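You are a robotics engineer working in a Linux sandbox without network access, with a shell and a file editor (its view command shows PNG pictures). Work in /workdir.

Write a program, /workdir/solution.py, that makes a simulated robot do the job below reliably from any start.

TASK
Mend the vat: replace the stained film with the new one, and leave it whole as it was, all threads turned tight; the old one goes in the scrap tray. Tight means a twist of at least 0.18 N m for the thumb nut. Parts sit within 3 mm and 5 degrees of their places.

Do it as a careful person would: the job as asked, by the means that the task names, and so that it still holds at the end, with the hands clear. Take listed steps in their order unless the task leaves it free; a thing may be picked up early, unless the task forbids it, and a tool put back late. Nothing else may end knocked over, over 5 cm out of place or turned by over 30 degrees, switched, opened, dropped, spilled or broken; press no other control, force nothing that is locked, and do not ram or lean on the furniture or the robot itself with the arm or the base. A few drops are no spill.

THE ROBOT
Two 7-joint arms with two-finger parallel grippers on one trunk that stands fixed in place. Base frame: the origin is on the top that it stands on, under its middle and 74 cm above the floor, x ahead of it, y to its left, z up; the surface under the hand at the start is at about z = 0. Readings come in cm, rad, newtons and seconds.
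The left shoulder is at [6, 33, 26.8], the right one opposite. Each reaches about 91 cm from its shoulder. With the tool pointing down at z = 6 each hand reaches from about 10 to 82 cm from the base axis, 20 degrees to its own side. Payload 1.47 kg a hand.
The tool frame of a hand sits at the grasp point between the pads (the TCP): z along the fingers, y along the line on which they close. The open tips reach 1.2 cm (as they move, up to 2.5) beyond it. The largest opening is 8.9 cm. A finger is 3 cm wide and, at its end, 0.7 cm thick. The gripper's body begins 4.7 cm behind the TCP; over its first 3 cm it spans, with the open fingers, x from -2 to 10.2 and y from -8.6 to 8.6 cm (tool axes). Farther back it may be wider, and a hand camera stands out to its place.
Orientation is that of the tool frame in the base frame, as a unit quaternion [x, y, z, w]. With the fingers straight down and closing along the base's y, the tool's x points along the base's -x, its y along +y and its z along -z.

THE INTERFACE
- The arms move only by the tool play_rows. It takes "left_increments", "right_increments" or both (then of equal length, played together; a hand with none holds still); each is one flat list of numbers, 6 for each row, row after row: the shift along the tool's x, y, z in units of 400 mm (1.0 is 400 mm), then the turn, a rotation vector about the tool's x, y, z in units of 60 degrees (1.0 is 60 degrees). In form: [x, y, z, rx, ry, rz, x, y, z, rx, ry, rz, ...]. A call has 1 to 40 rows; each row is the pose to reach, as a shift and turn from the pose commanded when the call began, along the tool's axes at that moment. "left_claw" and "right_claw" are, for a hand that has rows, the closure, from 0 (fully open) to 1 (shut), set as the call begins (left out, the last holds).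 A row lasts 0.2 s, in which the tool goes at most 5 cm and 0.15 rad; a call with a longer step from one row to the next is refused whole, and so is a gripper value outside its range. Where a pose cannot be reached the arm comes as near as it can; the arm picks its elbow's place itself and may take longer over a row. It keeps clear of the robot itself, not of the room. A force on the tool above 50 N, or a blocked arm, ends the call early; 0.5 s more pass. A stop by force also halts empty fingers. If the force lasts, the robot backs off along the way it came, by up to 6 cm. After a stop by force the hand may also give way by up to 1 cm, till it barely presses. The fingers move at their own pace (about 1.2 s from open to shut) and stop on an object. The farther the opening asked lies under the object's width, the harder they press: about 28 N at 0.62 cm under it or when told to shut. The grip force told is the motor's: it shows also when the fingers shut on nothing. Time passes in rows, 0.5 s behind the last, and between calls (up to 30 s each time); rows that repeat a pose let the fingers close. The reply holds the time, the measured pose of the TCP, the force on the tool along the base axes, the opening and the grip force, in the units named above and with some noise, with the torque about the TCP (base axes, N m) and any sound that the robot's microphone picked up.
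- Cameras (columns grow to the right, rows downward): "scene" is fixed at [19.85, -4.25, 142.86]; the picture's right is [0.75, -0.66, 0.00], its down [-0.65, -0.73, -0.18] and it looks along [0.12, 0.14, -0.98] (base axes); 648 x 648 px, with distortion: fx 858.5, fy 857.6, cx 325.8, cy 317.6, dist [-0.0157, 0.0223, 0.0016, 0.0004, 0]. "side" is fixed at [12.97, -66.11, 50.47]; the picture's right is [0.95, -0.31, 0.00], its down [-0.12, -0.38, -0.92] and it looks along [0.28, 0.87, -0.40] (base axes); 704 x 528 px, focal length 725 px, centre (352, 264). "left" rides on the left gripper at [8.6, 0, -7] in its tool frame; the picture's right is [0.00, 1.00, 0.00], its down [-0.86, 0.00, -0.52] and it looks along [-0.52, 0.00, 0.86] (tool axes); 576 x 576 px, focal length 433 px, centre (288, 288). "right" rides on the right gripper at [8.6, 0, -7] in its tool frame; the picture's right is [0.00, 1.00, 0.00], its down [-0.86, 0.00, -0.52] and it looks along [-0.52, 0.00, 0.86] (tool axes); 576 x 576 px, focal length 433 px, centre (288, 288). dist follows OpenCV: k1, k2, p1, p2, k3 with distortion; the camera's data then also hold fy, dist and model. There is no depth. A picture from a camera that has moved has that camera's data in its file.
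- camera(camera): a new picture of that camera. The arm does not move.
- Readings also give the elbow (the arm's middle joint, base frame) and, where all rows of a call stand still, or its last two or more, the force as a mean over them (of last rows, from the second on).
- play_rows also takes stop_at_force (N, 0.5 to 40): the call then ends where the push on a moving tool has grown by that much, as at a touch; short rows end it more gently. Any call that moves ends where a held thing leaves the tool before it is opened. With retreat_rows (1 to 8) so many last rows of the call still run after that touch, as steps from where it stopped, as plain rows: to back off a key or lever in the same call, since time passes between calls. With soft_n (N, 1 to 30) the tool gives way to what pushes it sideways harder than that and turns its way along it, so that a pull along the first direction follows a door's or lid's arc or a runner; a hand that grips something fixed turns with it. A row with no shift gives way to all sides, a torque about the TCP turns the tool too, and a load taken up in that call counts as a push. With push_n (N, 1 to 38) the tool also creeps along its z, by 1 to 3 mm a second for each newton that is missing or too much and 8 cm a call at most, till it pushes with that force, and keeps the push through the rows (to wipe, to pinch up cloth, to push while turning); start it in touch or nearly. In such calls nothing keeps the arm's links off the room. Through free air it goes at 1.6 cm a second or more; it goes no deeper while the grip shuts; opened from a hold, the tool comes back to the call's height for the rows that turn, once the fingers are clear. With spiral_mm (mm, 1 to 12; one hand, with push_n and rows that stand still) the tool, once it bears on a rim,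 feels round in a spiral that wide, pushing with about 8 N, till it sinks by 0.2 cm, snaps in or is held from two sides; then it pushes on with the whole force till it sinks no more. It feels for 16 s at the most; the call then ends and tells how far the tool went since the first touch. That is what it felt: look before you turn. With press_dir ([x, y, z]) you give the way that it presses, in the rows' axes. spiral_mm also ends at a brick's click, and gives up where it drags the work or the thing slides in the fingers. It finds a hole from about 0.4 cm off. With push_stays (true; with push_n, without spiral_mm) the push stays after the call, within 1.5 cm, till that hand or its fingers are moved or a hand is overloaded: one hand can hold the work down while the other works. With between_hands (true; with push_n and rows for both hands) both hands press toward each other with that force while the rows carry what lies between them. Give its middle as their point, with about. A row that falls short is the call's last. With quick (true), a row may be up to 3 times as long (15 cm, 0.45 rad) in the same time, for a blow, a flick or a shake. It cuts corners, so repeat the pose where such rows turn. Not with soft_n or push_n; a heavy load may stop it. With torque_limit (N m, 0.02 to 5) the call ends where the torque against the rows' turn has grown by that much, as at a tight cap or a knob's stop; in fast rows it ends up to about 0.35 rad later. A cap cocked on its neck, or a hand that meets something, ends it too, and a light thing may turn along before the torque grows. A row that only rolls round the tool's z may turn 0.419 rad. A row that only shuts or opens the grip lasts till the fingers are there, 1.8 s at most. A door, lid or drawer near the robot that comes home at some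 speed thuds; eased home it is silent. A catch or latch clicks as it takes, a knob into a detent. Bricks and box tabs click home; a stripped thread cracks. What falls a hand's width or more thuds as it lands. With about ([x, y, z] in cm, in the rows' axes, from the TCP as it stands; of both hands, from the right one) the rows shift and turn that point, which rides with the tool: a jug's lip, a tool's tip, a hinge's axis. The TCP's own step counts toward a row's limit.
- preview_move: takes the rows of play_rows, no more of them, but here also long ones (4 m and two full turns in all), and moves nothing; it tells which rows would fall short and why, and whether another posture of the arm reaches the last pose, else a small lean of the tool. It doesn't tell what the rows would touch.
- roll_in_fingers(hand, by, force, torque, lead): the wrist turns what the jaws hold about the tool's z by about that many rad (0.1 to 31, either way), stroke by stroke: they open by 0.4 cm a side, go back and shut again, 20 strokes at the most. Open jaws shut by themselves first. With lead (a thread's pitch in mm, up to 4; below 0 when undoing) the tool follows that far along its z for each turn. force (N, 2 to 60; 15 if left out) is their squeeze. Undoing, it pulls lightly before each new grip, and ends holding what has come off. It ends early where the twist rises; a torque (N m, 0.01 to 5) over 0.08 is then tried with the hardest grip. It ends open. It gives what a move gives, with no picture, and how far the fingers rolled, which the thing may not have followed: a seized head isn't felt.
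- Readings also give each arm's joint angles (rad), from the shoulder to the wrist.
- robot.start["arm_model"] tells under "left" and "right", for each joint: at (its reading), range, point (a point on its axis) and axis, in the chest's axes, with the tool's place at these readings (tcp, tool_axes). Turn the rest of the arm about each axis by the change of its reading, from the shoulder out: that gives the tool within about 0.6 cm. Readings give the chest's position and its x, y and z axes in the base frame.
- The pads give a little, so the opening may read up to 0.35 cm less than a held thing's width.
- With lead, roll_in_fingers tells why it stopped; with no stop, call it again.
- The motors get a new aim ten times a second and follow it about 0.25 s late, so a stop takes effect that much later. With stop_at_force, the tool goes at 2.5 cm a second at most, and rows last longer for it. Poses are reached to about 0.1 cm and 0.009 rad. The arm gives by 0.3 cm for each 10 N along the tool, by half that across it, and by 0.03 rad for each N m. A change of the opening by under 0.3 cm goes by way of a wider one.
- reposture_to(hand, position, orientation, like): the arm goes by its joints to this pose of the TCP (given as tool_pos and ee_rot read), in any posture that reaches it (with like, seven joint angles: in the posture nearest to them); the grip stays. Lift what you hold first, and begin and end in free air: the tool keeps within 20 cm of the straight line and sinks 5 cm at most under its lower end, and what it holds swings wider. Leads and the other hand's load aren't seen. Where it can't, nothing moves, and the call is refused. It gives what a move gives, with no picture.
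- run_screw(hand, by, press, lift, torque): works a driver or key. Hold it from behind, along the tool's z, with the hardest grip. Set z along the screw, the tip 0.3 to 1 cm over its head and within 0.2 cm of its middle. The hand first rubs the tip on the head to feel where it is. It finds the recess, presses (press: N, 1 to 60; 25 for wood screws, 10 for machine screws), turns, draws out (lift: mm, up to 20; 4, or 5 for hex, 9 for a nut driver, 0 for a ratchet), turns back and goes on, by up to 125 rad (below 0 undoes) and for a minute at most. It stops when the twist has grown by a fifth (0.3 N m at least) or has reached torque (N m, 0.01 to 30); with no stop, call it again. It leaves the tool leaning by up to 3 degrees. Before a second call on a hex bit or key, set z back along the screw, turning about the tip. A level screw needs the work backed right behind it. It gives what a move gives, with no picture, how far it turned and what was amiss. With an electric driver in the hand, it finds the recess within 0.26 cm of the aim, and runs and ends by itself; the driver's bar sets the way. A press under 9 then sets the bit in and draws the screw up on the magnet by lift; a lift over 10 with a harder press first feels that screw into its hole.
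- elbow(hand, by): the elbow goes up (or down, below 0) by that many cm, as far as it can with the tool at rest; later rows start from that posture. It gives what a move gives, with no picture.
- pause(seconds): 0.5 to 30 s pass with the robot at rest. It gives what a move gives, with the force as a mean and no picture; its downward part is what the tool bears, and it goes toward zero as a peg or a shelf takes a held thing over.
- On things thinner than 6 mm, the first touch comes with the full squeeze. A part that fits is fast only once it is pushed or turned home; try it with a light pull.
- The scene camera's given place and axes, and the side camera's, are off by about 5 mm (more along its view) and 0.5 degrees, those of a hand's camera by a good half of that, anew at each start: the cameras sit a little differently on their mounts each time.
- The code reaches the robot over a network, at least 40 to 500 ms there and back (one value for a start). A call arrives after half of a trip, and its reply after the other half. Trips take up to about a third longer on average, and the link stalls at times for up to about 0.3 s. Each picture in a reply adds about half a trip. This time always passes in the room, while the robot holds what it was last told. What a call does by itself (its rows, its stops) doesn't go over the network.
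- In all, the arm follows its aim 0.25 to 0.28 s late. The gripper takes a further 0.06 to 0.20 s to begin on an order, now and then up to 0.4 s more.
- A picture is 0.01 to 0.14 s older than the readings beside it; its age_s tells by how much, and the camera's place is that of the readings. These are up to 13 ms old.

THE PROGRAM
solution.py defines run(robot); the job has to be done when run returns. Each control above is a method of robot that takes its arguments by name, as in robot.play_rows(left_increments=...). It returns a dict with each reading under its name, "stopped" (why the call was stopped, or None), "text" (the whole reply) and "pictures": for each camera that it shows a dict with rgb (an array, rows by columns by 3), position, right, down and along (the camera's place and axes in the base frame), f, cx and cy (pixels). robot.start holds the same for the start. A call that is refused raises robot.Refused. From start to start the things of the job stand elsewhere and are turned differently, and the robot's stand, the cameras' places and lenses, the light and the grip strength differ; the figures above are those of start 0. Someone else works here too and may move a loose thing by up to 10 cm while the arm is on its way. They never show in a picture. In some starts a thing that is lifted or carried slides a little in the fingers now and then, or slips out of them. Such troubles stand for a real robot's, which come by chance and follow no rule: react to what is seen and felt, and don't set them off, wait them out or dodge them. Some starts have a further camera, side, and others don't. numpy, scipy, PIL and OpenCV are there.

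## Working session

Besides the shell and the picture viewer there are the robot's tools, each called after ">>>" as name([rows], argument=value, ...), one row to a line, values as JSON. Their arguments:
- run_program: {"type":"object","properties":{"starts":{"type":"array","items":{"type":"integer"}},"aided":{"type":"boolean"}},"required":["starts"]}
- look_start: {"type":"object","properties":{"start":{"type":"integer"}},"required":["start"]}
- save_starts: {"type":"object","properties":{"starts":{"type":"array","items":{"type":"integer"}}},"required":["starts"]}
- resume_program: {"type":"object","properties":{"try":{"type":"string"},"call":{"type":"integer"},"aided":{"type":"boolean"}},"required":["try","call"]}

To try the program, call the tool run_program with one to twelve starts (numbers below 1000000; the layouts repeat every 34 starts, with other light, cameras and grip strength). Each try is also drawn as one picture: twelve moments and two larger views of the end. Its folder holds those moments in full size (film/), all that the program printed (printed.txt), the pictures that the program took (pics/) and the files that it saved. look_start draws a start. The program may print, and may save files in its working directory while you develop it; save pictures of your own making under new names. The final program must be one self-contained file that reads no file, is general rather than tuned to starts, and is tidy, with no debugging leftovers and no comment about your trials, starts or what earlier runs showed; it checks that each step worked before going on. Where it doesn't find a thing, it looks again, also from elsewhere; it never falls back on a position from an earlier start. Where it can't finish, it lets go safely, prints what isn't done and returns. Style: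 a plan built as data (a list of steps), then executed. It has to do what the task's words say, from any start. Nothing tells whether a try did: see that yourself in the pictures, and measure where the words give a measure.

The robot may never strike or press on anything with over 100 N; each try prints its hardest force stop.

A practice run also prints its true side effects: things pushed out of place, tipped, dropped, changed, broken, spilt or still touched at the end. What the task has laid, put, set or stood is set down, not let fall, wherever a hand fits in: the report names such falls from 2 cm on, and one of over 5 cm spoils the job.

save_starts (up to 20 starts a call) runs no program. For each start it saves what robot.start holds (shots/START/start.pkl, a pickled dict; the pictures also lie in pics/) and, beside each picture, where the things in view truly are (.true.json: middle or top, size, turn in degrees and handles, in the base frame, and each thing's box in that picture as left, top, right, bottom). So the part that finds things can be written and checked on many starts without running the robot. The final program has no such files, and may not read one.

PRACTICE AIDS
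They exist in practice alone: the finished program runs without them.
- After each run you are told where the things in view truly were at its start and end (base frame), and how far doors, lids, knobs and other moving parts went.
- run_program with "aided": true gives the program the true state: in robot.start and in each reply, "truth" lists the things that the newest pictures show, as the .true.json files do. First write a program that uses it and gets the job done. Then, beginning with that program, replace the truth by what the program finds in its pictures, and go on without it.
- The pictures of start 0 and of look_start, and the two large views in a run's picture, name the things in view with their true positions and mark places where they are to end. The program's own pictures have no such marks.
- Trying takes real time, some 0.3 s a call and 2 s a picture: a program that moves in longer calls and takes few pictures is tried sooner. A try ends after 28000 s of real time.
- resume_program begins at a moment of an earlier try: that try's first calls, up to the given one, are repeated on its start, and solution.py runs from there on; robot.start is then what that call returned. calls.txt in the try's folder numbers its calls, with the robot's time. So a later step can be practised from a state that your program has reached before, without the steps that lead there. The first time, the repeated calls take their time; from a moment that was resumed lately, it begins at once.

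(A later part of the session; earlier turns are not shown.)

```bash
cd /workdir && cut -c1-260 runs/011_start32/log.txt | head -120
```

```text
STEP look over the table
       5.4 r play23 claw=0.94 p [39.19, -32.55, 34.71] psi 14.28 tilt 5.4 F [-0.8, -0.2, -0.8] T [0.01, 0.02, 0.01] op 0.53/0 J [0.6, -0.4, 0.0]  
       6.8 r play4 claw=0.94 p [38.89, -34.01, 35.45] psi -0.11 tilt 5.6 F [-0.6, -0.5, 0.5] T [0.0, 0.02, 0.0] op 0.53/0 J [0.5, -0.4, 0.2]  
  [pic 1 right] foot 34.0 -8.3 0.0 y-82; new 37.0 -33.1 0.0 y-16; seal 34.0 -8.3 1.8 y-82; wall 34.0 -8.3 2.7 y-82; nut 32.7 0.6 3.6 y-82; nut 35.2 -17.2 3.6 y-82; stained 34.0 -8.3 0.9 y-82; tray 34.6 19.5 0.0 y0
      12.6 l play23 claw=0.94 p [38.53, 32.58, 35.2] psi -14.27 tilt 5.2 F [0.7, 0.2, 0.2] T [0.03, -0.01, 0.01] op 0.49/0 J [0.3, -0.2, -0.1]  
      14.0 l play4 claw=0.94 p [38.77, 33.97, 35.54] psi -0.10 tilt 5.9 F [0.1, 0.2, 0.0] T [-0.01, -0.03, 0.02] op 0.49/0 J [0.2, -0.1, 0.1]  
  [pic 2 left] foot 34.0 -8.3 0.0 y-82; new 37.0 -33.1 0.0 y-16; seal 34.0 -8.3 1.8 y-82; wall 34.0 -8.3 2.7 y-82; nut 32.7 0.6 3.6 y-82; nut 35.2 -17.2 3.6 y-82; stained 34.0 -8.3 0.9 y-82; tray 34.6 19.5 0.0 y0
      16.7 l play9 claw=0.94 p [38.85, 11.07, 35.75] psi 0.09 tilt 5.6 F [-0.1, 0.3, -0.1] T [0.01, 0.04, 0.02] op 0.49/0 J [0.3, 0.3, 0.5]  
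  [pic 3 left] foot 34.0 -8.3 0.0 y-82; new 37.0 -33.1 0.0 y-16; seal 34.0 -8.3 1.8 y-82; wall 34.0 -8.3 2.7 y-82; nut 32.7 0.6 3.6 y-82; nut 35.2 -17.2 3.6 y-82; stained 34.0 -8.3 0.9 y-82; tray 34.6 19.5 0.0 y0
      20.7 l play15  p [21.93, 51.94, 30.0] psi 57.49 tilt 0.1 F [-0.7, 0.2, 0.2] T [0.01, -0.03, 0.03] op 0.49/0 J [-0.2, -0.4, 0.5]  
      23.1 r play9 claw=0.94 p [38.67, -10.91, 35.47] psi 0.00 tilt 6.0 F [1.0, -0.7, 0.7] T [-0.01, -0.01, 0.01] op 0.53/0 J [0.6, -0.0, 0.6]  
  [pic 4 right] foot 34.0 -8.3 0.0 y-82; new 37.0 -33.1 0.0 y-16; seal 34.0 -8.3 1.8 y-82; wall 34.0 -8.3 2.7 y-82; nut 32.7 0.6 3.6 y-82; nut 35.2 -17.2 3.6 y-82; stained 34.0 -8.3 0.9 y-82
spot foot <33.90 -8.15 0.37 y97.6 t0.0> m0.82 n1421 c0.85
spot new film <36.90 -32.91 0.37 y164.1 t0.0> m0.99 n466 c0.98
spot tray <34.51 18.86 0.01 y-0.3 t0.0> m0.93 n102 c0.94
STEP take off the first nut
booked {wall <13.00 -54.00 0.00 y90.0 t0.0>, seal <36.00 37.00 0.00 y0.0 t0.0>, first nut <34.00 7.00 0.00 y0.0 t0.0>, second nut <41.00 -23.00 0.00 y0.0 t0.0>}
sweep first nut 42.24 right [-2.9, 2.9]
      47.0 r play13 claw=0.55 p [34.33, -10.36, 18.97] psi -78.58 tilt 11.6 F [-0.3, 0.3, 0.2] T [0.02, -0.03, -0.04] op 3.97/0 J [0.4, 0.3, 2.2]  
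  [pic 5 right] foot 34.0 -8.3 0.0 y-82; new 37.0 -33.1 0.0 y-16; seal 34.0 -8.3 1.8 y-82; wall 34.0 -8.3 2.7 y-82; nut 32.7 0.6 3.6 y-82; nut 35.2 -17.2 3.6 y-82; stained 34.0 -8.3 0.9 y-82; tray 34.6 19.5 0.0 y0
calibrate <34.10 -8.16 0.37 y97.6 t0.0> m0.74 n1232 c0.90
      51.1 r play11 claw=0.55 p [30.43, -6.81, 13.42] psi -18.79 tilt 31.4 F [0.8, 0.0, -0.2] T [0.0, 0.01, 0.01] op 3.97/0 J [0.6, 0.5, 1.9]  
  [pic 6 right] foot 34.0 -8.3 0.0 y-82; new 37.0 -33.1 0.0 y-16; seal 34.0 -8.3 1.8 y-82; wall 34.0 -8.3 2.7 y-82; nut 32.7 0.6 3.6 y-82; nut 35.2 -17.2 3.6 y-82; stained 34.0 -8.3 0.9 y-82; tray 34.6 19.5 0.0 y0
calibrate <33.82 -8.06 0.38 y97.6 t0.0> m0.78 n1114 c0.77
      55.2 r play11 claw=0.55 p [35.42, -6.77, 25.76] psi 42.09 tilt 17.3 F [-0.3, -0.6, -0.1] T [0.01, -0.01, 0.02] op 3.97/0 J [1.0, -0.3, 0.1]  
  [pic 7 right] foot 34.0 -8.3 0.0 y-82; new 37.0 -33.1 0.0 y-16; seal 34.0 -8.3 1.8 y-82; wall 34.0 -8.3 2.7 y-82; nut 32.7 0.6 3.6 y-82; nut 35.2 -17.2 3.6 y-82; stained 34.0 -8.3 0.9 y-82; tray 34.6 19.5 0.0 y0
calibrate <33.72 -8.26 0.41 y97.7 t0.0> m0.81 n1296 c0.94
      60.1 r play11 claw=0.55 p [32.66, -2.91, 18.21] psi 101.61 tilt 0.3 F [0.1, -0.4, -0.3] T [-0.02, -0.01, 0.02] op 3.97/0 J [1.3, -0.5, -0.8]  
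  [pic 8 right] foot 34.0 -8.3 0.0 y-82; new 37.0 -33.1 0.0 y-16; seal 34.0 -8.3 1.8 y-82; wall 34.0 -8.3 2.7 y-82; nut 32.7 0.6 3.6 y-82; nut 35.2 -17.2 3.6 y-82; stained 34.0 -8.3 0.9 y-82; tray 34.6 19.5 0.0 y0
calibrate <33.74 -8.32 0.43 y97.7 t0.0> m0.81 n1219 c0.90
      65.2 r play11 claw=0.55 p [33.84, -8.32, 16.95] psi 162.00 tilt 17.2 F [0.3, 0.7, 0.3] T [-0.02, 0.0, 0.01] op 3.97/0 J [1.5, -0.9, -2.3]  
  [pic 9 right] foot 34.0 -8.3 0.0 y-82; new 37.0 -33.1 0.0 y-16; seal 34.0 -8.3 1.8 y-82; wall 34.0 -8.3 2.7 y-82; nut 32.7 0.6 3.6 y-82; nut 35.2 -17.2 3.6 y-82; stained 34.0 -8.3 0.9 y-82; tray 34.6 19.5 0.0 y0
calibrate <33.98 -8.55 0.41 y97.5 t0.0> m0.81 n1240 c0.75
mount right [0.24, -0.143, 0.403] [0.002, -0.002, -0.004] <33.94 -8.31 -0.02 y97.8 t0.0> [0.795, 0.786, 0.812, 0.826, 0.823]
      74.7 r play23 claw=0.55 p [32.79, 0.2, 17.35] psi 1.26 tilt 0.8 F [0.2, 0.3, -0.3] T [0.02, 0.02, 0.03] op 3.97/0 J [1.1, -0.2, 0.9]  
      75.9 r play3 claw=0.55 p [32.73, 0.54, 17.28] psi -5.84 tilt 0.2 F [-0.3, -0.2, 0.3] T [0.02, -0.01, 0.01] op 3.97/0 J [1.1, -0.2, 1.0]  
  [pic 10 right] foot 34.0 -8.3 0.0 y-82; new 37.0 -33.1 0.0 y-16; seal 34.0 -8.3 1.8 y-82; wall 34.0 -8.3 2.7 y-82; nut 32.7 0.6 3.6 y-82; nut 35.2 -17.2 3.6 y-82; stained 34.0 -8.3 0.9 y-82; tray 34.6 19.5 0.0 y0
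sight foot <33.94 -8.32 0.00 y97.8 t0.0> m0.85 n1068 c0.87 2
      78.7 r play2  p [32.71, 0.63, 14.48] psi -5.73 tilt 0.2 F [-0.2, 0.0, -0.4] T [-0.03, 0.03, 0.01] op 3.97/0 J [1.0, -0.2, 1.0]  
      82.1 r play13 force=4.0 p [32.63, 0.57, 8.25] psi -5.73 tilt 0.3 F [0.0, -0.1, -0.5] T [0.02, 0.0, 0.01] op 3.97/0 J [1.0, -0.1, 1.0]  
      83.1 r play2  p [32.75, 0.57, 8.33] psi -5.84 tilt 0.2 F [-0.1, -0.4, -0.5] T [0.01, -0.02, -0.02] op 3.97/0 J [1.0, -0.1, 1.0]  
      86.9 r play13 claw=0.81 p [32.71, 0.59, 8.37] psi -143.38 tilt 0.1 F [-0.5, -0.3, 0.0] T [0.05, -0.04, 0.01] op 2.68/24 J [0.8, 0.1, -2.9]  
      91.7 r play18 claw=0.55 p [32.73, 0.47, 8.32] psi -114.65 tilt 0.3 F [-0.1, 0.1, 0.1] T [0.01, 0.02, 0.03] op 3.95/0 J [1.2, -0.3, 2.9]  
      96.8 r play18 claw=0.81 p [32.56, 0.54, 8.45] psi -143.64 tilt 0.4 F [-4.1, -0.7, 3.0] T [-0.02, 0.07, -0.03] op 2.68/25 J [0.9, 0.0, -2.9]  
     101.8 r play18 claw=0.55 p [32.74, 0.56, 8.47] psi -114.91 tilt 0.2 F [-0.1, 0.4, 0.3] T [-0.03, 0.01, 0.05] op 4.05/0 J [1.2, -0.3, 2.9]  
     106.6 r play18 claw=0.81 p [32.67, 0.61, 8.58] psi -144.36 tilt 0.2 F [-3.0, -1.1, 2.1] T [0.01, 0.05, -0.03] op 2.65/22 J [0.9, 0.0, -2.9]  
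     111.2 r play18 claw=0.55 p [32.68, 0.59, 8.59] psi -114.75 tilt 0.1 F [0.0, -0.8, 0.6] T [-0.01, -0.01, -0.02] op 4.04/0 J [1.2, -0.3, 2.9]  
     116.0 r play18 claw=0.81 p [32.63, 0.6, 8.67] psi -143.78 tilt 0.3 F [-4.1, 1.3, 2.1] T [0.01, 0.0, 0.0] op 2.69/25 J [0.9, 0.0, -2.9]  
     120.9 r play18 claw=0.55 p [32.79, 0.55, 8.64] psi -115.16 tilt 0.1 F [0.1, 0.1, 0.3] T [-0.03, 0.02, 0.0] op 4.06/0 J [1.2, -0.3, 2.9]  
     125.7 r play18 claw=0.81 p [32.64, 0.59, 8.73] psi -143.75 tilt 0.2 F [-1.5, -1.9, 0.5] T [0.01, 0.03, 0.0] op 2.67/22 J [0.9, 0.0, -2.9]  
     130.3 r play18 claw=0.55 p [32.81, 0.58, 8.78] psi -115.32 tilt 0.1 F [0.4, 0.2, 0.5] T [-0.02, 0.0, -0.03] op 3.98/0 J [1.2, -0.3, 2.9]  
     135.1 r play18 claw=0.81 p [32.71, 0.66, 8.91] psi -143.53 tilt 0.1 F [-1.8, 1.3, 0.1] T [0.04, 0.03, -0.01] op 2.65/24 J [0.7, 0.2, -2.9]  
     139.4 r play18 claw=0.55 p [32.73, 0.52, 8.79] psi -114.08 tilt 0.1 F [-0.4, -0.3, 0.6] T [0.02, 0.02, 0.03] op 4.05/0 J [0.9, -0.0, 2.9]  
     144.3 r play18 claw=0.81 p [32.72, 0.6, 9.0] psi -142.44 tilt 0.2 F [-1.7, 0.2, 1.1] T [0.01, 0.04, 0.0] op 2.68/22 J [0.7, 0.2, -2.9]  
     148.8 r play18 claw=0.55 p [32.7, 0.61, 8.96] psi -113.67 tilt 0.1 F [-1.1, -0.8, -0.4] T [-0.02, 0.01, 0.04] op 4.05/0 J [0.9, -0.0, 2.9]  
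     151.6 r play8 claw=0.81 p [32.62, 0.59, 8.99] psi -1.15 tilt 0.4 F [-2.6, 0.6, 1.1] T [-0.01, 0.14, -0.05] op 2.65/27 J [0.8, 0.1, 0.9]  
     153.2 r play5 force=3.0 p [32.66, 0.59, 9.42] psi -1.15 tilt 0.5 F [-3.0, 0.6, -2.5] T [0.02, 0.13, 0.03] op 2.65/27 J [0.8, 0.1, 0.9]  
     154.6 r play4 force=9.0 p [32.62, 0.59, 11.3] psi -1.26 tilt 0.4 F [-0.6, 0.2, -0.2] T [0.04, 0.0, -0.03] op 2.65/20 J [0.8, 0.1, 0.9]  
  [pic 11 right] foot 33.9 -8.3 0.0 y-82; new 37.0 -33.1 0.0 y-16; seal 33.9 -8.3 1.8 y-82; wall 33.9 -8.3 2.7 y-82; nut 32.7 0.6 6.5 y78; nut 35.2 -17.2 3.6 y-82; stained 33.9 -8.3 0.9 y-82; tray 34.6 19.5 0.0 y0
held first nut <32.74 0.59 6.57 y-1.3 t0.6> m0.52 n140 c0.80 (0.13 0.02 0.01 | 0.01 -0.36 -0.00)
     157.2 r play9  p [33.92, 6.83, 8.71] psi 44.77 tilt 0.4 F [0.4, -1.0, 0.0] T [0.03, -0.01, 0.0] op 2.65/27 J [0.8, 0.2, 0.2]  
  [pic 12 right] foot 33.9 -8.3 0.0 y-82; new 37.0 -33.1 0.0 y-16; seal 33.9 -8.3 1.8 y-82; wall 33.9 -8.3 2.7 y-82; nut 34.0 6.9 3.8 y124 t1; nut 35.2 -17.2 3.6 y-82; stained 33.9 -8.3 0.9 y-82; tray 34.6 19.5 0.0 y0
held first nut <34.07 6.91 3.97 y44.8 t0.4> m0.61 n140 c0.81 (0.01 -0.00 0.01 | -0.02 -0.08 -0.00)
     159.4 r play7 force=4.0 p [33.91, 7.01, 5.46] psi 45.18 tilt 0.4 F [-0.8, 0.1, -0.5] T [0.03, 0.01, -0.01] op 2.65/27 J [0.8, 0.2, 0.2]  
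     161.3 r play13 force=2.0 p [33.85, 6.95, 4.84] psi 45.18 tilt 0.4 F [0.5, 0.9, 0.1] T [0.02, 0.01, 0.03] op 2.65/27 J [0.8, 0.2, 0.2] STOP stopped in row 7 (right hand): the force on the tool changed by as much as was asked; the commanded pose now lies on
     162.5 r play1 claw=0.55 p [33.84, 6.95, 4.83] psi 45.18 tilt 0.4 F [0.5, -0.6, -0.7] T [-0.02, 0.03, 0.03] op 4.03/0 J [0.8, 0.2, 0.2]  
     163.8 r play4  p [33.91, 6.87, 13.84] psi 45.18 tilt 0.7 F [0.5, 0.0, 0.4] T [0.0, -0.01, -0.01] op 4.03/0 J [0.7, 0.2, 0.2]  
  [pic 13 right] foot 33.9 -8.3 0.0 y-82; new 37.0 -33.1 0.0 y-16; seal 33.9 -8.3 1.8 y-82; wall 33.9 -8.3 2.7 y-82; nut 33.9 7.0 0.0 y125; nut 35.2 -17.2 3.6 y-82; stained 33.9 -8.3 0.9 y-82; tray 34.6 19.5 0.0 y0
sight first nut <33.94 7.01 0.00 y45.2 t0.0> m0.68 n121 c0.72 2
TROUBLE the first nut is not where it was
     165.4 r play1 claw=0.4 p [33.93, 6.88, 13.82] psi 45.18 tilt 0.6 F [0.0, -0.7, -0.2] T [0.01, 0.03, 0.0] op 5.32/0 J [0.7, 0.2, 0.2]  
     166.4 r play2  p [33.91, 6.83, 14.05] psi 45.18 tilt 0.6 F [-0.4, -0.2, 0.3] T [0.01, 0.02, -0.01] op 5.32/0 J [0.7, 0.2, 0.2]  
     168.2 r play6 claw=0.0 p [33.17, 6.2, 25.75] psi 55.10 tilt 25.7 F [-0.4, 0.6, 0.2] T [0.01, 0.0, 0.02] op 8.87/0 J [0.8, 0.2, -0.1]  
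  [pic 14 right] foot 33.9 -8.3 0.0 y-82; new 37.0 -33.1 0.0 y-16; seal 33.9 -8.3 1.8 y-82; wall 33.9 -8.3 2.7 y-82; nut 33.9 7.0 0.0 y125; nut 35.2 -17.2 3.6 y-82; stained 33.9 -8.3 0.9 y-82; tray 34.6 19.5 0.0 y0
sight first nut <33.89 7.06 0.00 y45.2 t0.0> m0.87 n107 c0.95 1
STEP take off the second nut
sweep second nut 17.24 right [-2.9, 2.9]
     172.2 r play15 claw=0.55 p [35.03, -17.3, 17.29] psi -28.82 tilt 0.2 F [0.0, -0.2, 0.2] T [-0.02, 0.0, -0.03] op 4.04/0 J [0.3, 0.2, 0.9]  
  [pic 15 right] foot 33.9 -8.3 0.0 y-82; new 37.0 -33.1 0.0 y-16; seal 33.9 -8.3 1.8 y-82; wall 33.9 -8.3 2.7 y-82; nut 33.9 7.0 0.0 y125; nut 35.2 -17.2 3.6 y-82; stained 33.9 -8.3 0.9 y-82; tray 34.6 19.5 0.0 y0
sight foot <33.90 -8.32 0.00 y98.2 t0.0> m0.88 n1175 c0.89 1
     173.8 r play2  p [35.09, -17.16, 14.27] psi -28.82 tilt 0.2 F [0.3, -0.2, 0.1] T [-0.01, 0.04, 0.01] op 4.04/0 J [0.3, 0.2, 0.9]  
     176.8 r play12 force=4.0 p [35.32, -17.27, 8.33] psi -28.24 tilt 0.2 F [-0.1, 0.0, -0.5] T [-0.01, 0.01, -0.01] op 4.04/0 J [0.3, 0.2, 0.9]  
     177.7 r play2  p [35.28, -17.17, 8.33] psi -28.24 tilt 0.2 F [0.2, 0.1, 0.2] T [-0.02, 0.03, -0.02] op 4.04/0 J [0.3, 0.2, 0.9]  
     178.7 r play2  p [35.16, -17.29, 8.32] psi -28.82 tilt 0.3 F [-0.6, 0.1, -0.5] T [-0.01, 0.01, -0.01] op 4.04/0 J [0.3, 0.2, 0.9]  
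     182.5 r play13 claw=0.81 p [35.19, -17.25, 8.41] psi -168.52 tilt 0.1 F [0.6, 4.0, 0.6] T [0.0, 0.01, -0.02] op 2.67/22 J [0.7, -0.2, -2.8]  
     186.8 r play17 claw=0.55 p [35.14, -17.27, 8.44] psi -135.23 tilt 0.3 F [-0.6, -0.6, 0.1] T [0.04, 0.01, 0.03] op 4.02/0 J [0.1, 0.4, 2.7]  
     191.4 r play17 claw=0.81 p [35.19, -17.24, 8.58] psi -171.74 tilt 0.1 F [-1.2, -1.1, 2.9] T [0.03, 0.01, 0.0] op 2.63/27 J [0.8, -0.3, -2.7]  
     195.8 r play17 claw=0.55 p [35.13, -17.31, 8.47] psi -134.10 tilt 0.3 F [0.4, 0.4, -0.4] T [0.02, -0.01, -0.01] op 4.05/0 J [0.1, 0.5, 2.7]  
     200.4 r play17 claw=0.81 p [35.01, -17.28, 8.57] psi -171.98 tilt 0.3 F [-1.0, -1.2, -0.4] T [0.22, 0.06, 0.0] op 2.68/22 J [0.8, -0.3, -2.7]  
     204.8 r play17 claw=0.55 p [35.23, -17.35, 8.65] psi -133.99 tilt 0.3 F [-0.7, -0.3, -0.5] T [0.01, 0.01, -0.02] op 4.03/0 J [0.1, 0.5, 2.7]  
     209.3 r play17 claw=0.81 p [35.12, -17.26, 8.76] psi -172.20 tilt 0.4 F [-5.4, 0.4, 3.9] T [-0.05, 0.04, -0.01] op 2.68/25 J [0.8, -0.3, -2.7]  
     213.9 r play17 claw=0.55 p [35.2, -17.3, 8.62] psi -134.20 tilt 0.3 F [-0.6, 0.0, -0.7] T [-0.03, 0.01, 0.03] op 4.03/0 J [0.1, 0.5, 2.7]  
     218.5 r play17 claw=0.81 p [35.18, -17.26, 8.71] psi -172.20 tilt 0.0 F [-0.5, -0.3, -3.5] T [0.01, -0.04, -0.04] op 2.66/22 J [0.7, -0.2, -2.7]  
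     222.9 r play17 claw=0.55 p [35.23, -17.31, 8.81] psi -134.82 tilt 0.2 F [-0.4, -0.2, 0.5] T [-0.01, 0.0, 0.02] op 4.06/0 J [0.1, 0.5, 2.7]  
     227.4 r play17 claw=0.81 p [35.17, -17.26, 8.88] psi -172.55 tilt 0.1 F [0.5, -0.7, 0.7] T [-0.03, 0.0, 0.0] op 2.69/24 J [0.7, -0.2, -2.7]  
     231.8 r play17 claw=0.55 p [35.19, -17.29, 8.89] psi -134.46 tilt 0.1 F [0.0, -0.2, 0.7] T [0.01, 0.01, 0.0] op 4.04/0 J [0.1, 0.5, 2.7]  
     236.4 r play17 claw=0.81 p [35.15, -17.26, 8.98] psi -172.78 tilt 0.0 F [0.3, 0.0, -0.1] T [0.02, -0.02, 0.03] op 2.66/22 J [0.7, -0.2, -2.7]  
     240.7 r play17 claw=0.55 p [35.12, -17.21, 9.0] psi -134.61 tilt 0.2 F [-0.4, 0.7, -0.1] T [0.0, 0.01, -0.02] op 4.05/0 J [0.1, 0.5, 2.7]  
     244.1 r play11 claw=0.81 p [35.13, -17.29, 9.03] psi 34.19 tilt 0.2 F [-0.5, 0.9, -0.3] T [-0.02, -0.04, 0.0] op 2.63/27 J [0.4, 0.1, -0.1]  
     245.7 r play5 force=3.0 p [35.15, -17.3, 9.47] psi 33.97 tilt 0.2 F [0.3, 0.3, 0.7] T [0.02, -0.03, 0.0] op 2.63/27 J [0.4, 0.1, -0.1]  
     247.1 r play4 force=9.0 p [35.12, -17.29, 11.26] psi 33.97 tilt 0.2 F [-0.5, 0.8, -0.7] T [-0.01, 0.01, -0.01] op 2.63/27 J [0.4, 0.1, -0.1]  
  [pic 16 right] foot 33.9 -8.4 0.0 y-82; new 37.0 -33.1 0.0 y-16; seal 33.9 -8.4 1.8 y-82; wall 33.9 -8.4 2.7 y-82; nut 33.9 7.0 0.0 y125; nut 35.1 -17.3 6.4 y80; stained 33.9 -8.4 0.9 y-82; tray 34.6 19.5 0.0 y0
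held second nut <35.20 -17.26 6.53 y34.0 t0.6> m0.65 n140 c0.80 (0.09 0.00 0.01 | 0.00 -0.48 -0.00)
     248.9 r play5  p [40.92, -23.12, 8.6] psi 22.48 tilt 0.5 F [0.4, -0.2, -0.1] T [0.03, -0.02, 0.01] op 2.63/27 J [0.3, -0.0, -0.1]  
  [pic 17 right] foot 33.9 -8.4 0.0 y-82; new 37.0 -33.1 0.0 y-16; seal 33.9 -8.4 1.8 y-82; wall 33.9 -8.4 2.7 y-82; nut 33.9 7.0 0.0 y125; nut 41.0 -23.1 3.8 y68; stained 33.9 -8.4 0.9 y-82
held second nut <40.99 -23.08 3.87 y22.5 t0.2> m0.66 n138 c0.80 (-0.04 -0.02 0.00 | -0.03 -0.09 -0.00)
     251.1 r play7 force=4.0 p [40.91, -22.97, 5.46] psi 22.49 tilt 0.5 F [0.3, 0.3, 0.0] T [-0.01, -0.04, 0.03] op 2.63/27 J [0.3, -0.0, -0.1]  
     253.4 r play13 force=2.0 p [40.93, -22.97, 4.82] psi 22.48 tilt 0.6 F [-1.1, 0.0, 1.1] T [0.01, 0.0, 0.0] op 2.63/27 J [0.3, -0.0, -0.1] STOP stopped in row 9 (right hand): the force on the tool changed by as much as was asked; the commanded pose now lies
     254.6 r play1 claw=0.55 p [40.93, -22.97, 4.81] psi 22.48 tilt 0.5 F [-0.9, 0.4, 0.1] T [0.03, 0.02, 0.01] op 4.01/0 J [0.3, -0.0, -0.1]  
     255.9 r play4  p [40.79, -23.15, 13.85] psi 22.60 tilt 0.6 F [0.8, 0.1, -0.3] T [0.02, 0.0, 0.02] op 4.01/0 J [0.3, -0.0, -0.1]  
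  [pic 18 right] foot 33.9 -8.4 0.0 y-82; new 37.0 -33.1 0.0 y-16; seal 33.9 -8.4 1.8 y-82; wall 33.9 -8.4 2.7 y-82; nut 33.9 7.0 0.0 y125; nut 41.0 -23.0 0.0 y68; stained 33.9 -8.4 0.9 y-82
sight second nut <40.96 -22.98 0.00 y-0.0 t0.0> m0.65 n116 c0.69 2
TROUBLE the second nut is not where it was
     257.4 r play1 claw=0.4 p [40.8, -23.14, 13.84] psi 22.60 tilt 0.6 F [0.3, -0.2, 0.6] T [-0.04, -0.01, 0.02] op 5.32/0 J [0.3, -0.0, -0.1]  
     258.4 r play2  p [40.87, -23.08, 13.96] psi 22.60 tilt 0.6 F [0.3, -0.7, 0.2] T [-0.04, 0.02, -0.01] op 5.32/0 J [0.3, -0.0, -0.1]  
     260.2 r play6 claw=0.0 p [39.79, -23.19, 25.95] psi 16.13 tilt 25.8 F [0.4, -0.1, -0.6] T [0.01, 0.01, 0.0] op 8.87/0 J [0.3, 0.0, -0.0]  
  [pic 19 right] foot 33.9 -8.4 0.0 y-82; new 37.0 -33.1 0.0 y-16; seal 33.9 -8.4 1.8 y-82; wall 33.9 -8.4 2.7 y-82; nut 33.9 7.0 0.0 y125; nut 41.0 -23.0 0.0 y68; stained 33.9 -8.4 0.9 y-82
sight second nut <41.00 -22.95 0.00 y22.5 t0.0> m0.82 n109 c0.96 1
STEP take off the wall
     263.9 r play14 claw=0.74 p [29.57, -7.12, 15.07] psi 98.11 tilt 0.1 F [0.5, 0.3, 0.7] T [0.02, 0.05, 0.03] op 2.28/0 J [0.8, 0.0, -0.9]  
```

View /workdir/runs/011_start32/film.png

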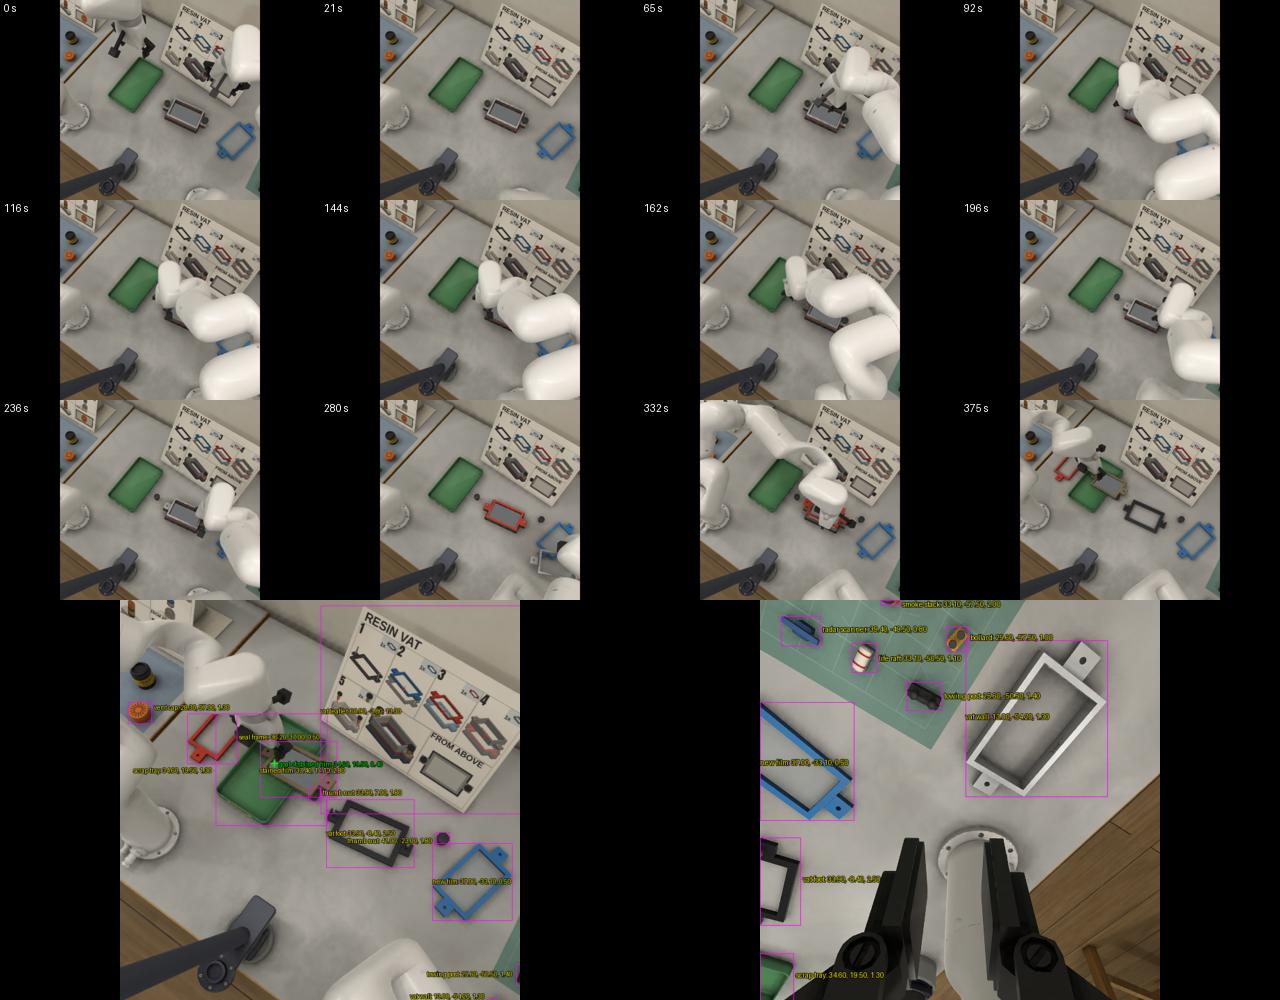

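```bash
cd /workdir && cat > lg.sh <<'E'
#!/bin/bash
# lg.sh DIR from to : compact log
awk -v a="$2" -v b="$3" 'BEGIN{on=(a=="")} {if(a!="" && $0 ~ a) on=1; if(on && b!="" && $0 ~ b && seen) exit; if(on){print; seen=1}}' $1/log.txt | sed -E 's/STOP stopped in row ([0-9]+) \((right|left) hand\): the force on the tool changed.*/TOUCH r\1/; s/ +$//; s/^ +//' | cut -c1-${W:-230}
E
chmod +x lg.sh; ./lg.sh runs/011_start32 "STEP take off the wall" | grep -v "calibrate"
```

```text
STEP take off the wall
263.9 r play14 claw=0.74 p [29.57, -7.12, 15.07] psi 98.11 tilt 0.1 F [0.5, 0.3, 0.7] T [0.02, 0.05, 0.03] op 2.28/0 J [0.8, 0.0, -0.9]
[pic 20 right] foot 33.9 -8.4 0.0 y-82; new 37.0 -33.1 0.0 y-16; seal 33.9 -8.4 1.8 y-82; wall 33.9 -8.4 2.7 y-82; nut 33.9 7.0 0.0 y125; nut 41.0 -23.0 0.0 y68; stained 33.9 -8.4 0.9 y-82; tray 34.6 19.5 0.0 y0
sight foot <33.88 -8.39 0.00 y97.9 t0.0> m0.89 n1308 c0.98 1
265.5 r play2  p [29.46, -7.22, 12.19] psi 98.03 tilt 0.1 F [0.4, -0.8, 0.6] T [-0.01, 0.02, 0.03] op 2.28/0 J [0.8, 0.0, -0.9]
268.5 r play12 force=4.0 p [29.45, -7.22, 6.32] psi 97.70 tilt 0.2 F [0.5, -0.8, -0.4] T [0.02, 0.0, 0.04] op 2.28/0 J [0.8, 0.0, -0.9]
269.5 r play2  p [29.52, -7.15, 6.31] psi 97.70 tilt 0.2 F [-0.6, -0.4, -0.3] T [-0.01, -0.01, -0.03] op 2.28/0 J [0.8, 0.0, -0.9]
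270.9 r play1 claw=1.0 p [29.51, -7.14, 6.31] psi 97.87 tilt 0.2 F [-0.7, -0.1, -0.3] T [0.07, 0.0, 0.09] op 0.81/27 J [0.8, 0.0, -0.9]
273.0 r play8 force=9.0 p [29.52, -7.11, 10.08] psi 97.87 tilt 0.1 F [-0.2, -0.1, -3.6] T [0.04, 0.12, 0.01] op 0.81/27 J [0.8, 0.0, -0.9]
[pic 21 right] foot 33.9 -8.4 0.0 y-82; new 37.0 -33.1 0.0 y-16; seal 33.9 -8.4 1.8 y-82; wall 33.9 -8.3 6.4 y-82; nut 33.9 7.0 0.0 y125; nut 41.0 -23.0 0.0 y68; stained 33.9 -8.4 0.9 y-82; tray 34.6 19.5 0.0 y0
held wall <33.91 -8.37 6.45 y97.8 t0.5> m0.82 n260 c0.81 (-0.03 0.01 0.02 | -0.08 0.24 0.14)
279.8 r play23  p [29.95, -36.26, 12.26] psi -67.98 tilt 0.1 F [0.6, -0.1, -3.5] T [0.02, -0.12, 0.0] op 0.81/27 J [-0.2, 0.0, 1.0]
282.8 r play12  p [17.2, -55.87, 7.6] psi -89.68 tilt 0.4 F [-0.2, -0.1, -2.3] T [-0.07, -0.15, 0.02] op 0.81/27 J [-0.7, -0.5, 0.7]
[pic 22 right] foot 33.9 -8.4 0.0 y-82; new 37.0 -33.1 0.0 y-16; seal 33.9 -8.4 1.8 y-82; wall 13.0 -54.1 3.9 y90 t1; nut 33.9 7.0 0.0 y125; nut 41.0 -23.0 0.0 y68; stained 33.9 -8.4 0.9 y-82
held wall <13.01 -54.03 4.00 y-89.9 t0.8> m0.75 n226 c0.96 (0.01 0.02 -0.03 | 0.77 -0.18 0.08)
285.0 r play7 force=4.0 p [17.33, -55.84, 4.2] psi -90.16 tilt 0.5 F [-0.2, -0.6, -2.8] T [-0.06, -0.13, -0.03] op 0.81/28 J [-0.7, -0.6, 0.7]
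287.1 r play13 force=2.0 p [17.2, -55.93, 3.63] psi -90.16 tilt 0.7 F [0.0, -0.6, -2.9] T [-0.08, -0.1, 0.01] op 0.81/27 J [-0.7, -0.6, 0.7] TOUCH r7
288.3 r play1 claw=0.74 p [17.21, -55.93, 3.64] psi -89.67 tilt 0.6 F [1.1, 0.5, -0.5] T [0.0, -0.02, 0.0] op 2.23/0 J [-0.7, -0.6, 0.7]
289.6 r play4  p [17.33, -55.88, 12.66] psi -89.67 tilt 0.6 F [-0.1, 0.7, 0.0] T [0.01, -0.02, 0.0] op 2.29/0 J [-0.7, -0.5, 0.7]
[pic 23 right] foot 33.9 -8.4 0.0 y-82; new 37.0 -33.1 0.0 y-16; seal 33.9 -8.4 1.8 y-82; wall 13.0 -54.2 0.0 y90; nut 33.9 7.0 0.0 y125; nut 41.0 -23.0 0.0 y68; stained 33.9 -8.4 0.9 y-82
sight wall <12.95 -54.13 0.00 y-89.8 t0.0> m0.88 n372 c0.98 1
STEP take off the seal
292.2 r play8  p [22.02, -51.95, 30.01] psi -57.38 tilt 0.5 F [0.5, -0.4, -0.5] T [-0.05, -0.03, 0.01] op 2.24/0 J [-0.4, -0.3, 0.4]
297.7 l play21 claw=0.55 p [33.87, -8.6, 17.12] psi 64.33 tilt 17.1 F [-0.3, -0.1, 0.2] T [0.01, 0.0, -0.02] op 4.02/0 J [0.3, 1.0, 2.6]
[pic 24 left] foot 33.9 -8.4 0.0 y-82; new 37.0 -33.1 0.0 y-16; seal 33.9 -8.4 1.8 y-82; wall 13.0 -54.2 0.0 y90; nut 33.9 7.0 0.0 y125; nut 41.0 -23.0 0.0 y68; stained 33.9 -8.4 0.9 y-82; tray 34.6 19.5 0.0 y0
302.0 l play11 claw=0.55 p [39.37, -7.75, 18.09] psi 4.36 tilt 0.4 F [-0.3, -0.9, 0.0] T [0.0, -0.02, -0.02] op 4.02/0 J [-0.2, 1.2, 1.4]
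[pic 25 left] foot 33.9 -8.4 0.0 y-82; new 37.0 -33.1 0.0 y-16; seal 33.9 -8.4 1.8 y-82; wall 13.0 -54.2 0.0 y90; nut 33.9 7.0 0.0 y125; nut 41.0 -23.0 0.0 y68; stained 33.9 -8.4 0.9 y-82; tray 34.6 19.5 0.0 y0
306.3 l play11 claw=0.55 p [35.22, -10.05, 25.6] psi -55.99 tilt 17.1 F [0.0, 0.0, -0.6] T [0.0, -0.01, 0.0] op 4.02/0 J [-0.6, 1.8, 0.5]
[pic 26 left] foot 33.9 -8.4 0.0 y-82; new 37.0 -33.1 0.0 y-16; seal 33.9 -8.4 1.8 y-82; wall 13.0 -54.2 0.0 y90; nut 33.9 7.0 0.0 y125; nut 41.0 -23.0 0.0 y68; stained 33.9 -8.4 0.9 y-82; tray 34.6 19.5 0.0 y0
311.0 l play11 claw=0.55 p [35.54, -4.95, 13.59] psi -115.77 tilt 31.7 F [0.4, 0.2, 0.5] T [0.04, 0.02, 0.0] op 4.02/0 J [-0.7, 1.6, -0.6]
[pic 27 left] foot 33.9 -8.4 0.0 y-82; new 37.0 -33.1 0.0 y-16; seal 33.9 -8.4 1.8 y-82; wall 13.0 -54.2 0.0 y90; nut 33.9 7.0 0.0 y125; nut 41.0 -23.0 0.0 y68; stained 33.9 -8.4 0.9 y-82; tray 34.6 19.5 0.0 y0
315.3 l play11 claw=0.55 p [31.85, -8.76, 18.84] psi -176.80 tilt 11.5 F [0.4, 0.3, -0.2] T [-0.04, -0.02, 0.02] op 4.02/0 J [-0.2, 1.7, -1.4]
[pic 28 left] foot 33.9 -8.4 0.0 y-82; new 37.0 -33.1 0.0 y-16; seal 33.9 -8.4 1.8 y-82; wall 13.0 -54.2 0.0 y90; nut 33.9 7.0 0.0 y125; nut 41.0 -23.0 0.0 y68; stained 33.9 -8.4 0.9 y-82; tray 34.6 19.5 0.0 y0
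mount left [0.132, 0.216, -0.11] [0.004, -0.004, -0.003] <33.96 -8.35 0.04 y98.0 t0.1> [0.881, 0.843, 0.872, 0.803, 0.751]
321.9 l play16 claw=0.74 p [30.08, -10.63, 13.53] psi -81.81 tilt 0.2 F [-0.5, -0.4, -0.2] T [0.01, -0.04, -0.03] op 2.27/0 J [-0.1, 1.4, 0.2]
[pic 29 left] foot 33.9 -8.4 0.0 y-82; new 37.0 -33.1 0.0 y-16; seal 33.9 -8.4 1.8 y-82; wall 13.0 -54.2 0.0 y90; nut 33.9 7.0 0.0 y125; nut 41.0 -23.0 0.0 y68; stained 33.9 -8.4 0.9 y-82; tray 34.6 19.5 0.0 y0
sight foot <33.96 -8.33 0.00 y97.9 t0.1> m0.79 n1048 c0.97 1
323.3 l play2  p [29.92, -10.62, 10.45] psi -82.30 tilt 0.2 F [-0.9, -0.4, -0.3] T [-0.03, 0.0, 0.01] op 2.27/0 J [-0.1, 1.4, 0.3]
326.2 l play12 force=4.0 p [30.1, -10.81, 4.57] psi -82.13 tilt 0.0 F [-0.1, 0.2, 0.8] T [0.03, -0.02, 0.0] op 2.27/0 J [-0.0, 1.2, 0.3]
327.2 l play2  p [30.08, -10.67, 4.55] psi -81.97 tilt 0.0 F [0.7, 0.2, -0.4] T [0.0, -0.03, 0.03] op 2.27/0 J [-0.0, 1.2, 0.3]
328.2 l play2  p [30.01, -10.72, 4.54] psi -81.97 tilt 0.0 F [0.0, 0.4, 0.8] T [0.02, -0.01, 0.03] op 2.27/0 J [-0.0, 1.2, 0.3]
329.8 l play1 claw=1.0 p [29.92, -10.77, 4.54] psi -81.97 tilt 0.0 F [-0.1, 0.6, -0.2] T [0.09, -0.03, -0.03] op 0.86/27 J [-0.0, 1.2, 0.3]
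332.3 l play10 force=9.0 p [30.01, -10.64, 9.27] psi -81.97 tilt 0.1 F [-0.2, 0.1, 0.0] T [0.0, 0.02, -0.01] op 0.86/28 J [-0.1, 1.3, 0.3]
[pic 30 left] foot 33.9 -8.4 0.0 y-82; new 37.0 -33.1 0.0 y-16; seal 34.0 -8.2 6.5 y-82; wall 13.0 -54.2 0.0 y90; nut 33.9 7.0 0.0 y125; nut 41.0 -23.0 0.0 y68; stained 33.9 -8.4 0.9 y-82; tray 34.6 19.5 0.0 y0
held seal <33.97 -8.23 6.56 y97.9 t0.3> m0.84 n305 c0.98 (0.01 0.08 -0.04 | -0.10 0.02 0.04)
336.2 l play15  p [37.57, 32.72, 6.5] psi 0.23 tilt 0.2 F [-0.2, -0.4, -0.3] T [-0.03, -0.02, -0.01] op 0.86/27 J [-1.8, 1.7, 0.8]
[pic 31 left] foot 33.9 -8.4 0.0 y-82; new 37.0 -33.1 0.0 y-16; seal 35.7 37.0 3.7 y0; wall 13.0 -54.2 0.0 y90; nut 33.9 7.0 0.0 y125; nut 41.0 -23.0 0.0 y68; stained 33.9 -8.4 0.9 y-82; tray 34.6 19.5 0.0 y0
held seal <35.73 36.94 3.78 y-179.9 t0.1> m0.90 n264 c0.96 (0.01 0.05 0.04 | -0.06 0.09 -0.04)
338.4 l play7 force=4.0 p [38.02, 32.72, 3.44] psi 0.11 tilt 0.2 F [0.3, 0.2, -1.1] T [0.02, 0.03, 0.0] op 0.86/28 J [-1.7, 1.6, 0.8]
340.9 l play13 force=2.0 p [38.03, 32.73, 2.72] psi 0.23 tilt 0.2 F [0.5, 1.0, 1.3] T [-0.07, -0.03, -0.02] op 0.86/28 J [-1.7, 1.5, 0.8] TOUCH r9
342.0 l play1 claw=0.74 p [38.03, 32.72, 2.72] psi 0.23 tilt 0.2 F [0.9, -0.8, 0.1] T [0.0, 0.0, 0.01] op 2.33/0 J [-1.7, 1.5, 0.8]
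343.4 l play4  p [37.97, 32.83, 11.79] psi 0.23 tilt 0.2 F [-0.4, 0.6, -0.1] T [0.01, -0.01, 0.0] op 2.33/0 J [-1.9, 2.0, 0.7]
[pic 32 left] foot 33.9 -8.4 0.0 y-82; new 37.0 -33.1 0.0 y-16; seal 36.2 37.0 0.0 y0; wall 13.0 -54.2 0.0 y90; nut 33.9 7.0 0.0 y125; nut 41.0 -23.0 0.0 y68; stained 33.9 -8.4 0.9 y-82; tray 34.6 19.5 0.0 y0
sight seal <36.19 36.97 0.00 y-179.9 t0.0> m0.96 n433 c0.98 1
STEP lay the stained film in the scrap tray
347.4 l play15 claw=0.74 p [38.36, -9.57, 12.73] psi -82.30 tilt 0.3 F [-1.0, -0.3, 0.1] T [0.01, 0.01, -0.02] op 2.33/0 J [-0.1, 1.3, 0.0]
[pic 33 left] foot 33.9 -8.4 0.0 y-82; new 37.0 -33.1 0.0 y-16; seal 36.2 37.0 0.0 y0; wall 13.0 -54.2 0.0 y90; nut 33.9 7.0 0.0 y125; nut 41.0 -23.0 0.0 y68; stained 33.9 -8.4 0.9 y-82; tray 34.6 19.5 0.0 y0
sight foot <33.87 -8.34 0.00 y97.9 t0.1> m0.86 n818 c0.98 1
348.9 l play2  p [38.46, -9.53, 9.67] psi -82.13 tilt 0.2 F [0.0, 0.1, 0.2] T [0.04, 0.0, 0.0] op 2.33/0 J [-0.1, 1.2, 0.1]
351.8 l play12 force=4.0 p [38.21, -9.54, 3.66] psi -82.13 tilt 0.1 F [0.3, 0.2, -0.8] T [-0.02, 0.03, 0.02] op 2.33/0 J [-0.0, 1.1, 0.1]
352.8 l play2  p [38.5, -9.49, 3.69] psi -82.13 tilt 0.2 F [0.6, -0.5, -0.4] T [-0.02, 0.01, 0.02] op 2.33/0 J [-0.0, 1.1, 0.1]
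353.8 l play2  p [38.31, -9.6, 3.68] psi -82.13 tilt 0.2 F [0.5, -0.7, 0.3] T [-0.02, 0.05, 0.03] op 2.33/0 J [-0.0, 1.1, 0.1]
354.7 l play2  p [38.39, -9.55, 3.68] psi -82.13 tilt 0.5 F [0.1, -0.2, 0.2] T [-0.04, 0.01, 0.0] op 2.33/0 J [-0.0, 1.1, 0.1]
356.1 l play1 claw=1.0 p [38.38, -9.56, 3.68] psi -81.72 tilt 0.5 F [-0.4, 0.1, 0.0] T [-0.11, 0.02, 0.04] op 0.98/27 J [-0.0, 1.1, 0.1]
359.1 l play12 force=9.0 p [38.44, -9.56, 9.33] psi -81.56 tilt 0.3 F [0.0, 0.0, -0.8] T [0.01, -0.05, 0.02] op 0.98/27 J [-0.1, 1.2, 0.1]
[pic 34 left] foot 33.9 -8.4 0.0 y-82; new 37.0 -33.1 0.0 y-16; seal 36.2 37.0 0.0 y0; wall 13.0 -54.2 0.0 y90; nut 33.9 7.0 0.0 y125; nut 41.0 -23.0 0.0 y68; stained 33.9 -8.4 6.6 y-82; tray 34.6 19.5 0.0 y0
held stained film <33.90 -8.41 6.61 y98.3 t0.3> m0.85 n307 c0.98 (0.05 0.04 -0.07 | 0.19 0.09 -0.19)
362.6 l play14  p [36.55, 22.25, 7.42] psi -0.46 tilt 0.4 F [1.1, 0.8, 0.2] T [0.0, 0.0, 0.01] op 0.98/28 J [-1.6, 1.8, 0.9]
[pic 35 left] foot 33.9 -8.4 0.0 y-82; new 37.0 -33.1 0.0 y-16; seal 36.2 37.0 0.0 y0; wall 13.0 -54.2 0.0 y90; nut 33.9 7.0 0.0 y125; nut 41.0 -23.0 0.0 y68; stained 34.7 18.0 4.6 y-1; tray 34.6 19.5 0.0 y0
held stained film <34.71 17.95 4.64 y179.4 t0.2> m0.77 n315 c0.98 (-0.01 -0.01 0.07 | -0.04 -0.13 -0.03)
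sight tray <38.18 14.04 -0.00 y90.0 t0.0> m0.88 n44 c0.97 2
TROUBLE the tray has moved
366.6 l play15  p [41.51, 12.27, 7.25] psi -89.68 tilt 0.3 F [-0.4, -0.4, -0.4] T [0.01, 0.02, -0.02] op 0.98/28 J [-0.9, 1.5, -0.3]
[pic 36 left] foot 33.9 -8.4 0.0 y-82; new 37.0 -33.1 0.0 y-16; seal 36.2 37.0 0.0 y0; wall 13.0 -54.2 0.0 y90; nut 33.9 7.0 0.0 y125; nut 41.0 -23.0 0.0 y68; stained 37.2 14.1 4.4 y-90; tray 34.6 19.5 0.0 y0
held stained film <37.22 14.06 4.50 y90.3 t0.3> m0.82 n305 c0.82 (-0.01 -0.04 -0.03 | 0.03 0.20 -0.11)
sight tray <38.54 14.51 -0.00 y-94.4 t0.0> m0.23 n56 c0.40 2
TROUBLE the tray is not where it was
370.2 l play13 claw=0.0 p [37.15, 14.65, 25.72] psi -30.71 tilt 25.9 F [-0.7, -0.7, 0.2] T [0.02, 0.0, 0.01] op 8.87/0 J [-1.8, 2.4, 0.6]
[pic 37 left] foot 33.9 -8.4 0.0 y-82; new 37.0 -33.1 0.0 y-16; seal 36.2 37.0 0.0 y0; wall 13.0 -54.2 0.0 y90; nut 33.9 7.0 0.0 y125; nut 41.0 -23.0 0.0 y68; stained 37.4 14.1 0.4 y-91 t11; tray 34.6 19.5 0.0 y0
sight tray <34.41 19.36 -0.00 y0.0 t0.0> m0.92 n121 c0.98 2
373.4 l play10  p [36.27, 22.72, 7.19] psi 0.12 tilt 0.9 F [0.9, 0.8, -0.5] T [-0.07, 0.0, 0.0] op 8.87/0 J [-1.7, 1.9, 0.9]
[pic 38 left] foot 33.9 -8.4 0.0 y-82; new 37.0 -33.1 0.0 y-16; seal 36.2 37.0 0.0 y0; wall 13.0 -54.2 0.0 y90; nut 33.9 7.0 0.0 y125; nut 41.0 -23.0 0.0 y68; stained 37.4 14.1 0.4 y-91 t11; tray 34.6 19.5 0.0 y0
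held stained film <34.63 18.43 4.54 y-179.9 t1.2> m0.17 n295 c0.10 (0.19 0.00 -0.07 | -0.34 1.39 -0.01)
TROUBLE the stained film does not lie in the fingers as it should
374.8 l play3  p [36.16, 22.69, 7.16] psi 0.12 tilt 0.4 F [-0.1, 0.5, 0.8] T [0.01, -0.02, 0.01] op 8.87/0 J [-1.7, 1.9, 0.9]
[pic 39 left] foot 33.9 -8.4 0.0 y-82; new 37.0 -33.1 0.0 y-16; seal 36.2 37.0 0.0 y0; wall 13.0 -54.2 0.0 y90; nut 33.9 7.0 0.0 y125; nut 41.0 -23.0 0.0 y68; stained 37.4 14.1 0.4 y-91 t11; tray 34.6 19.5 0.0 y0
held stained film <34.56 18.41 4.51 y-179.9 t0.8> m0.18 n290 c0.10 (0.22 0.00 -0.10 | -0.46 0.65 -0.03)
TROUBLE the stained film does not lie in the fingers as it should
```

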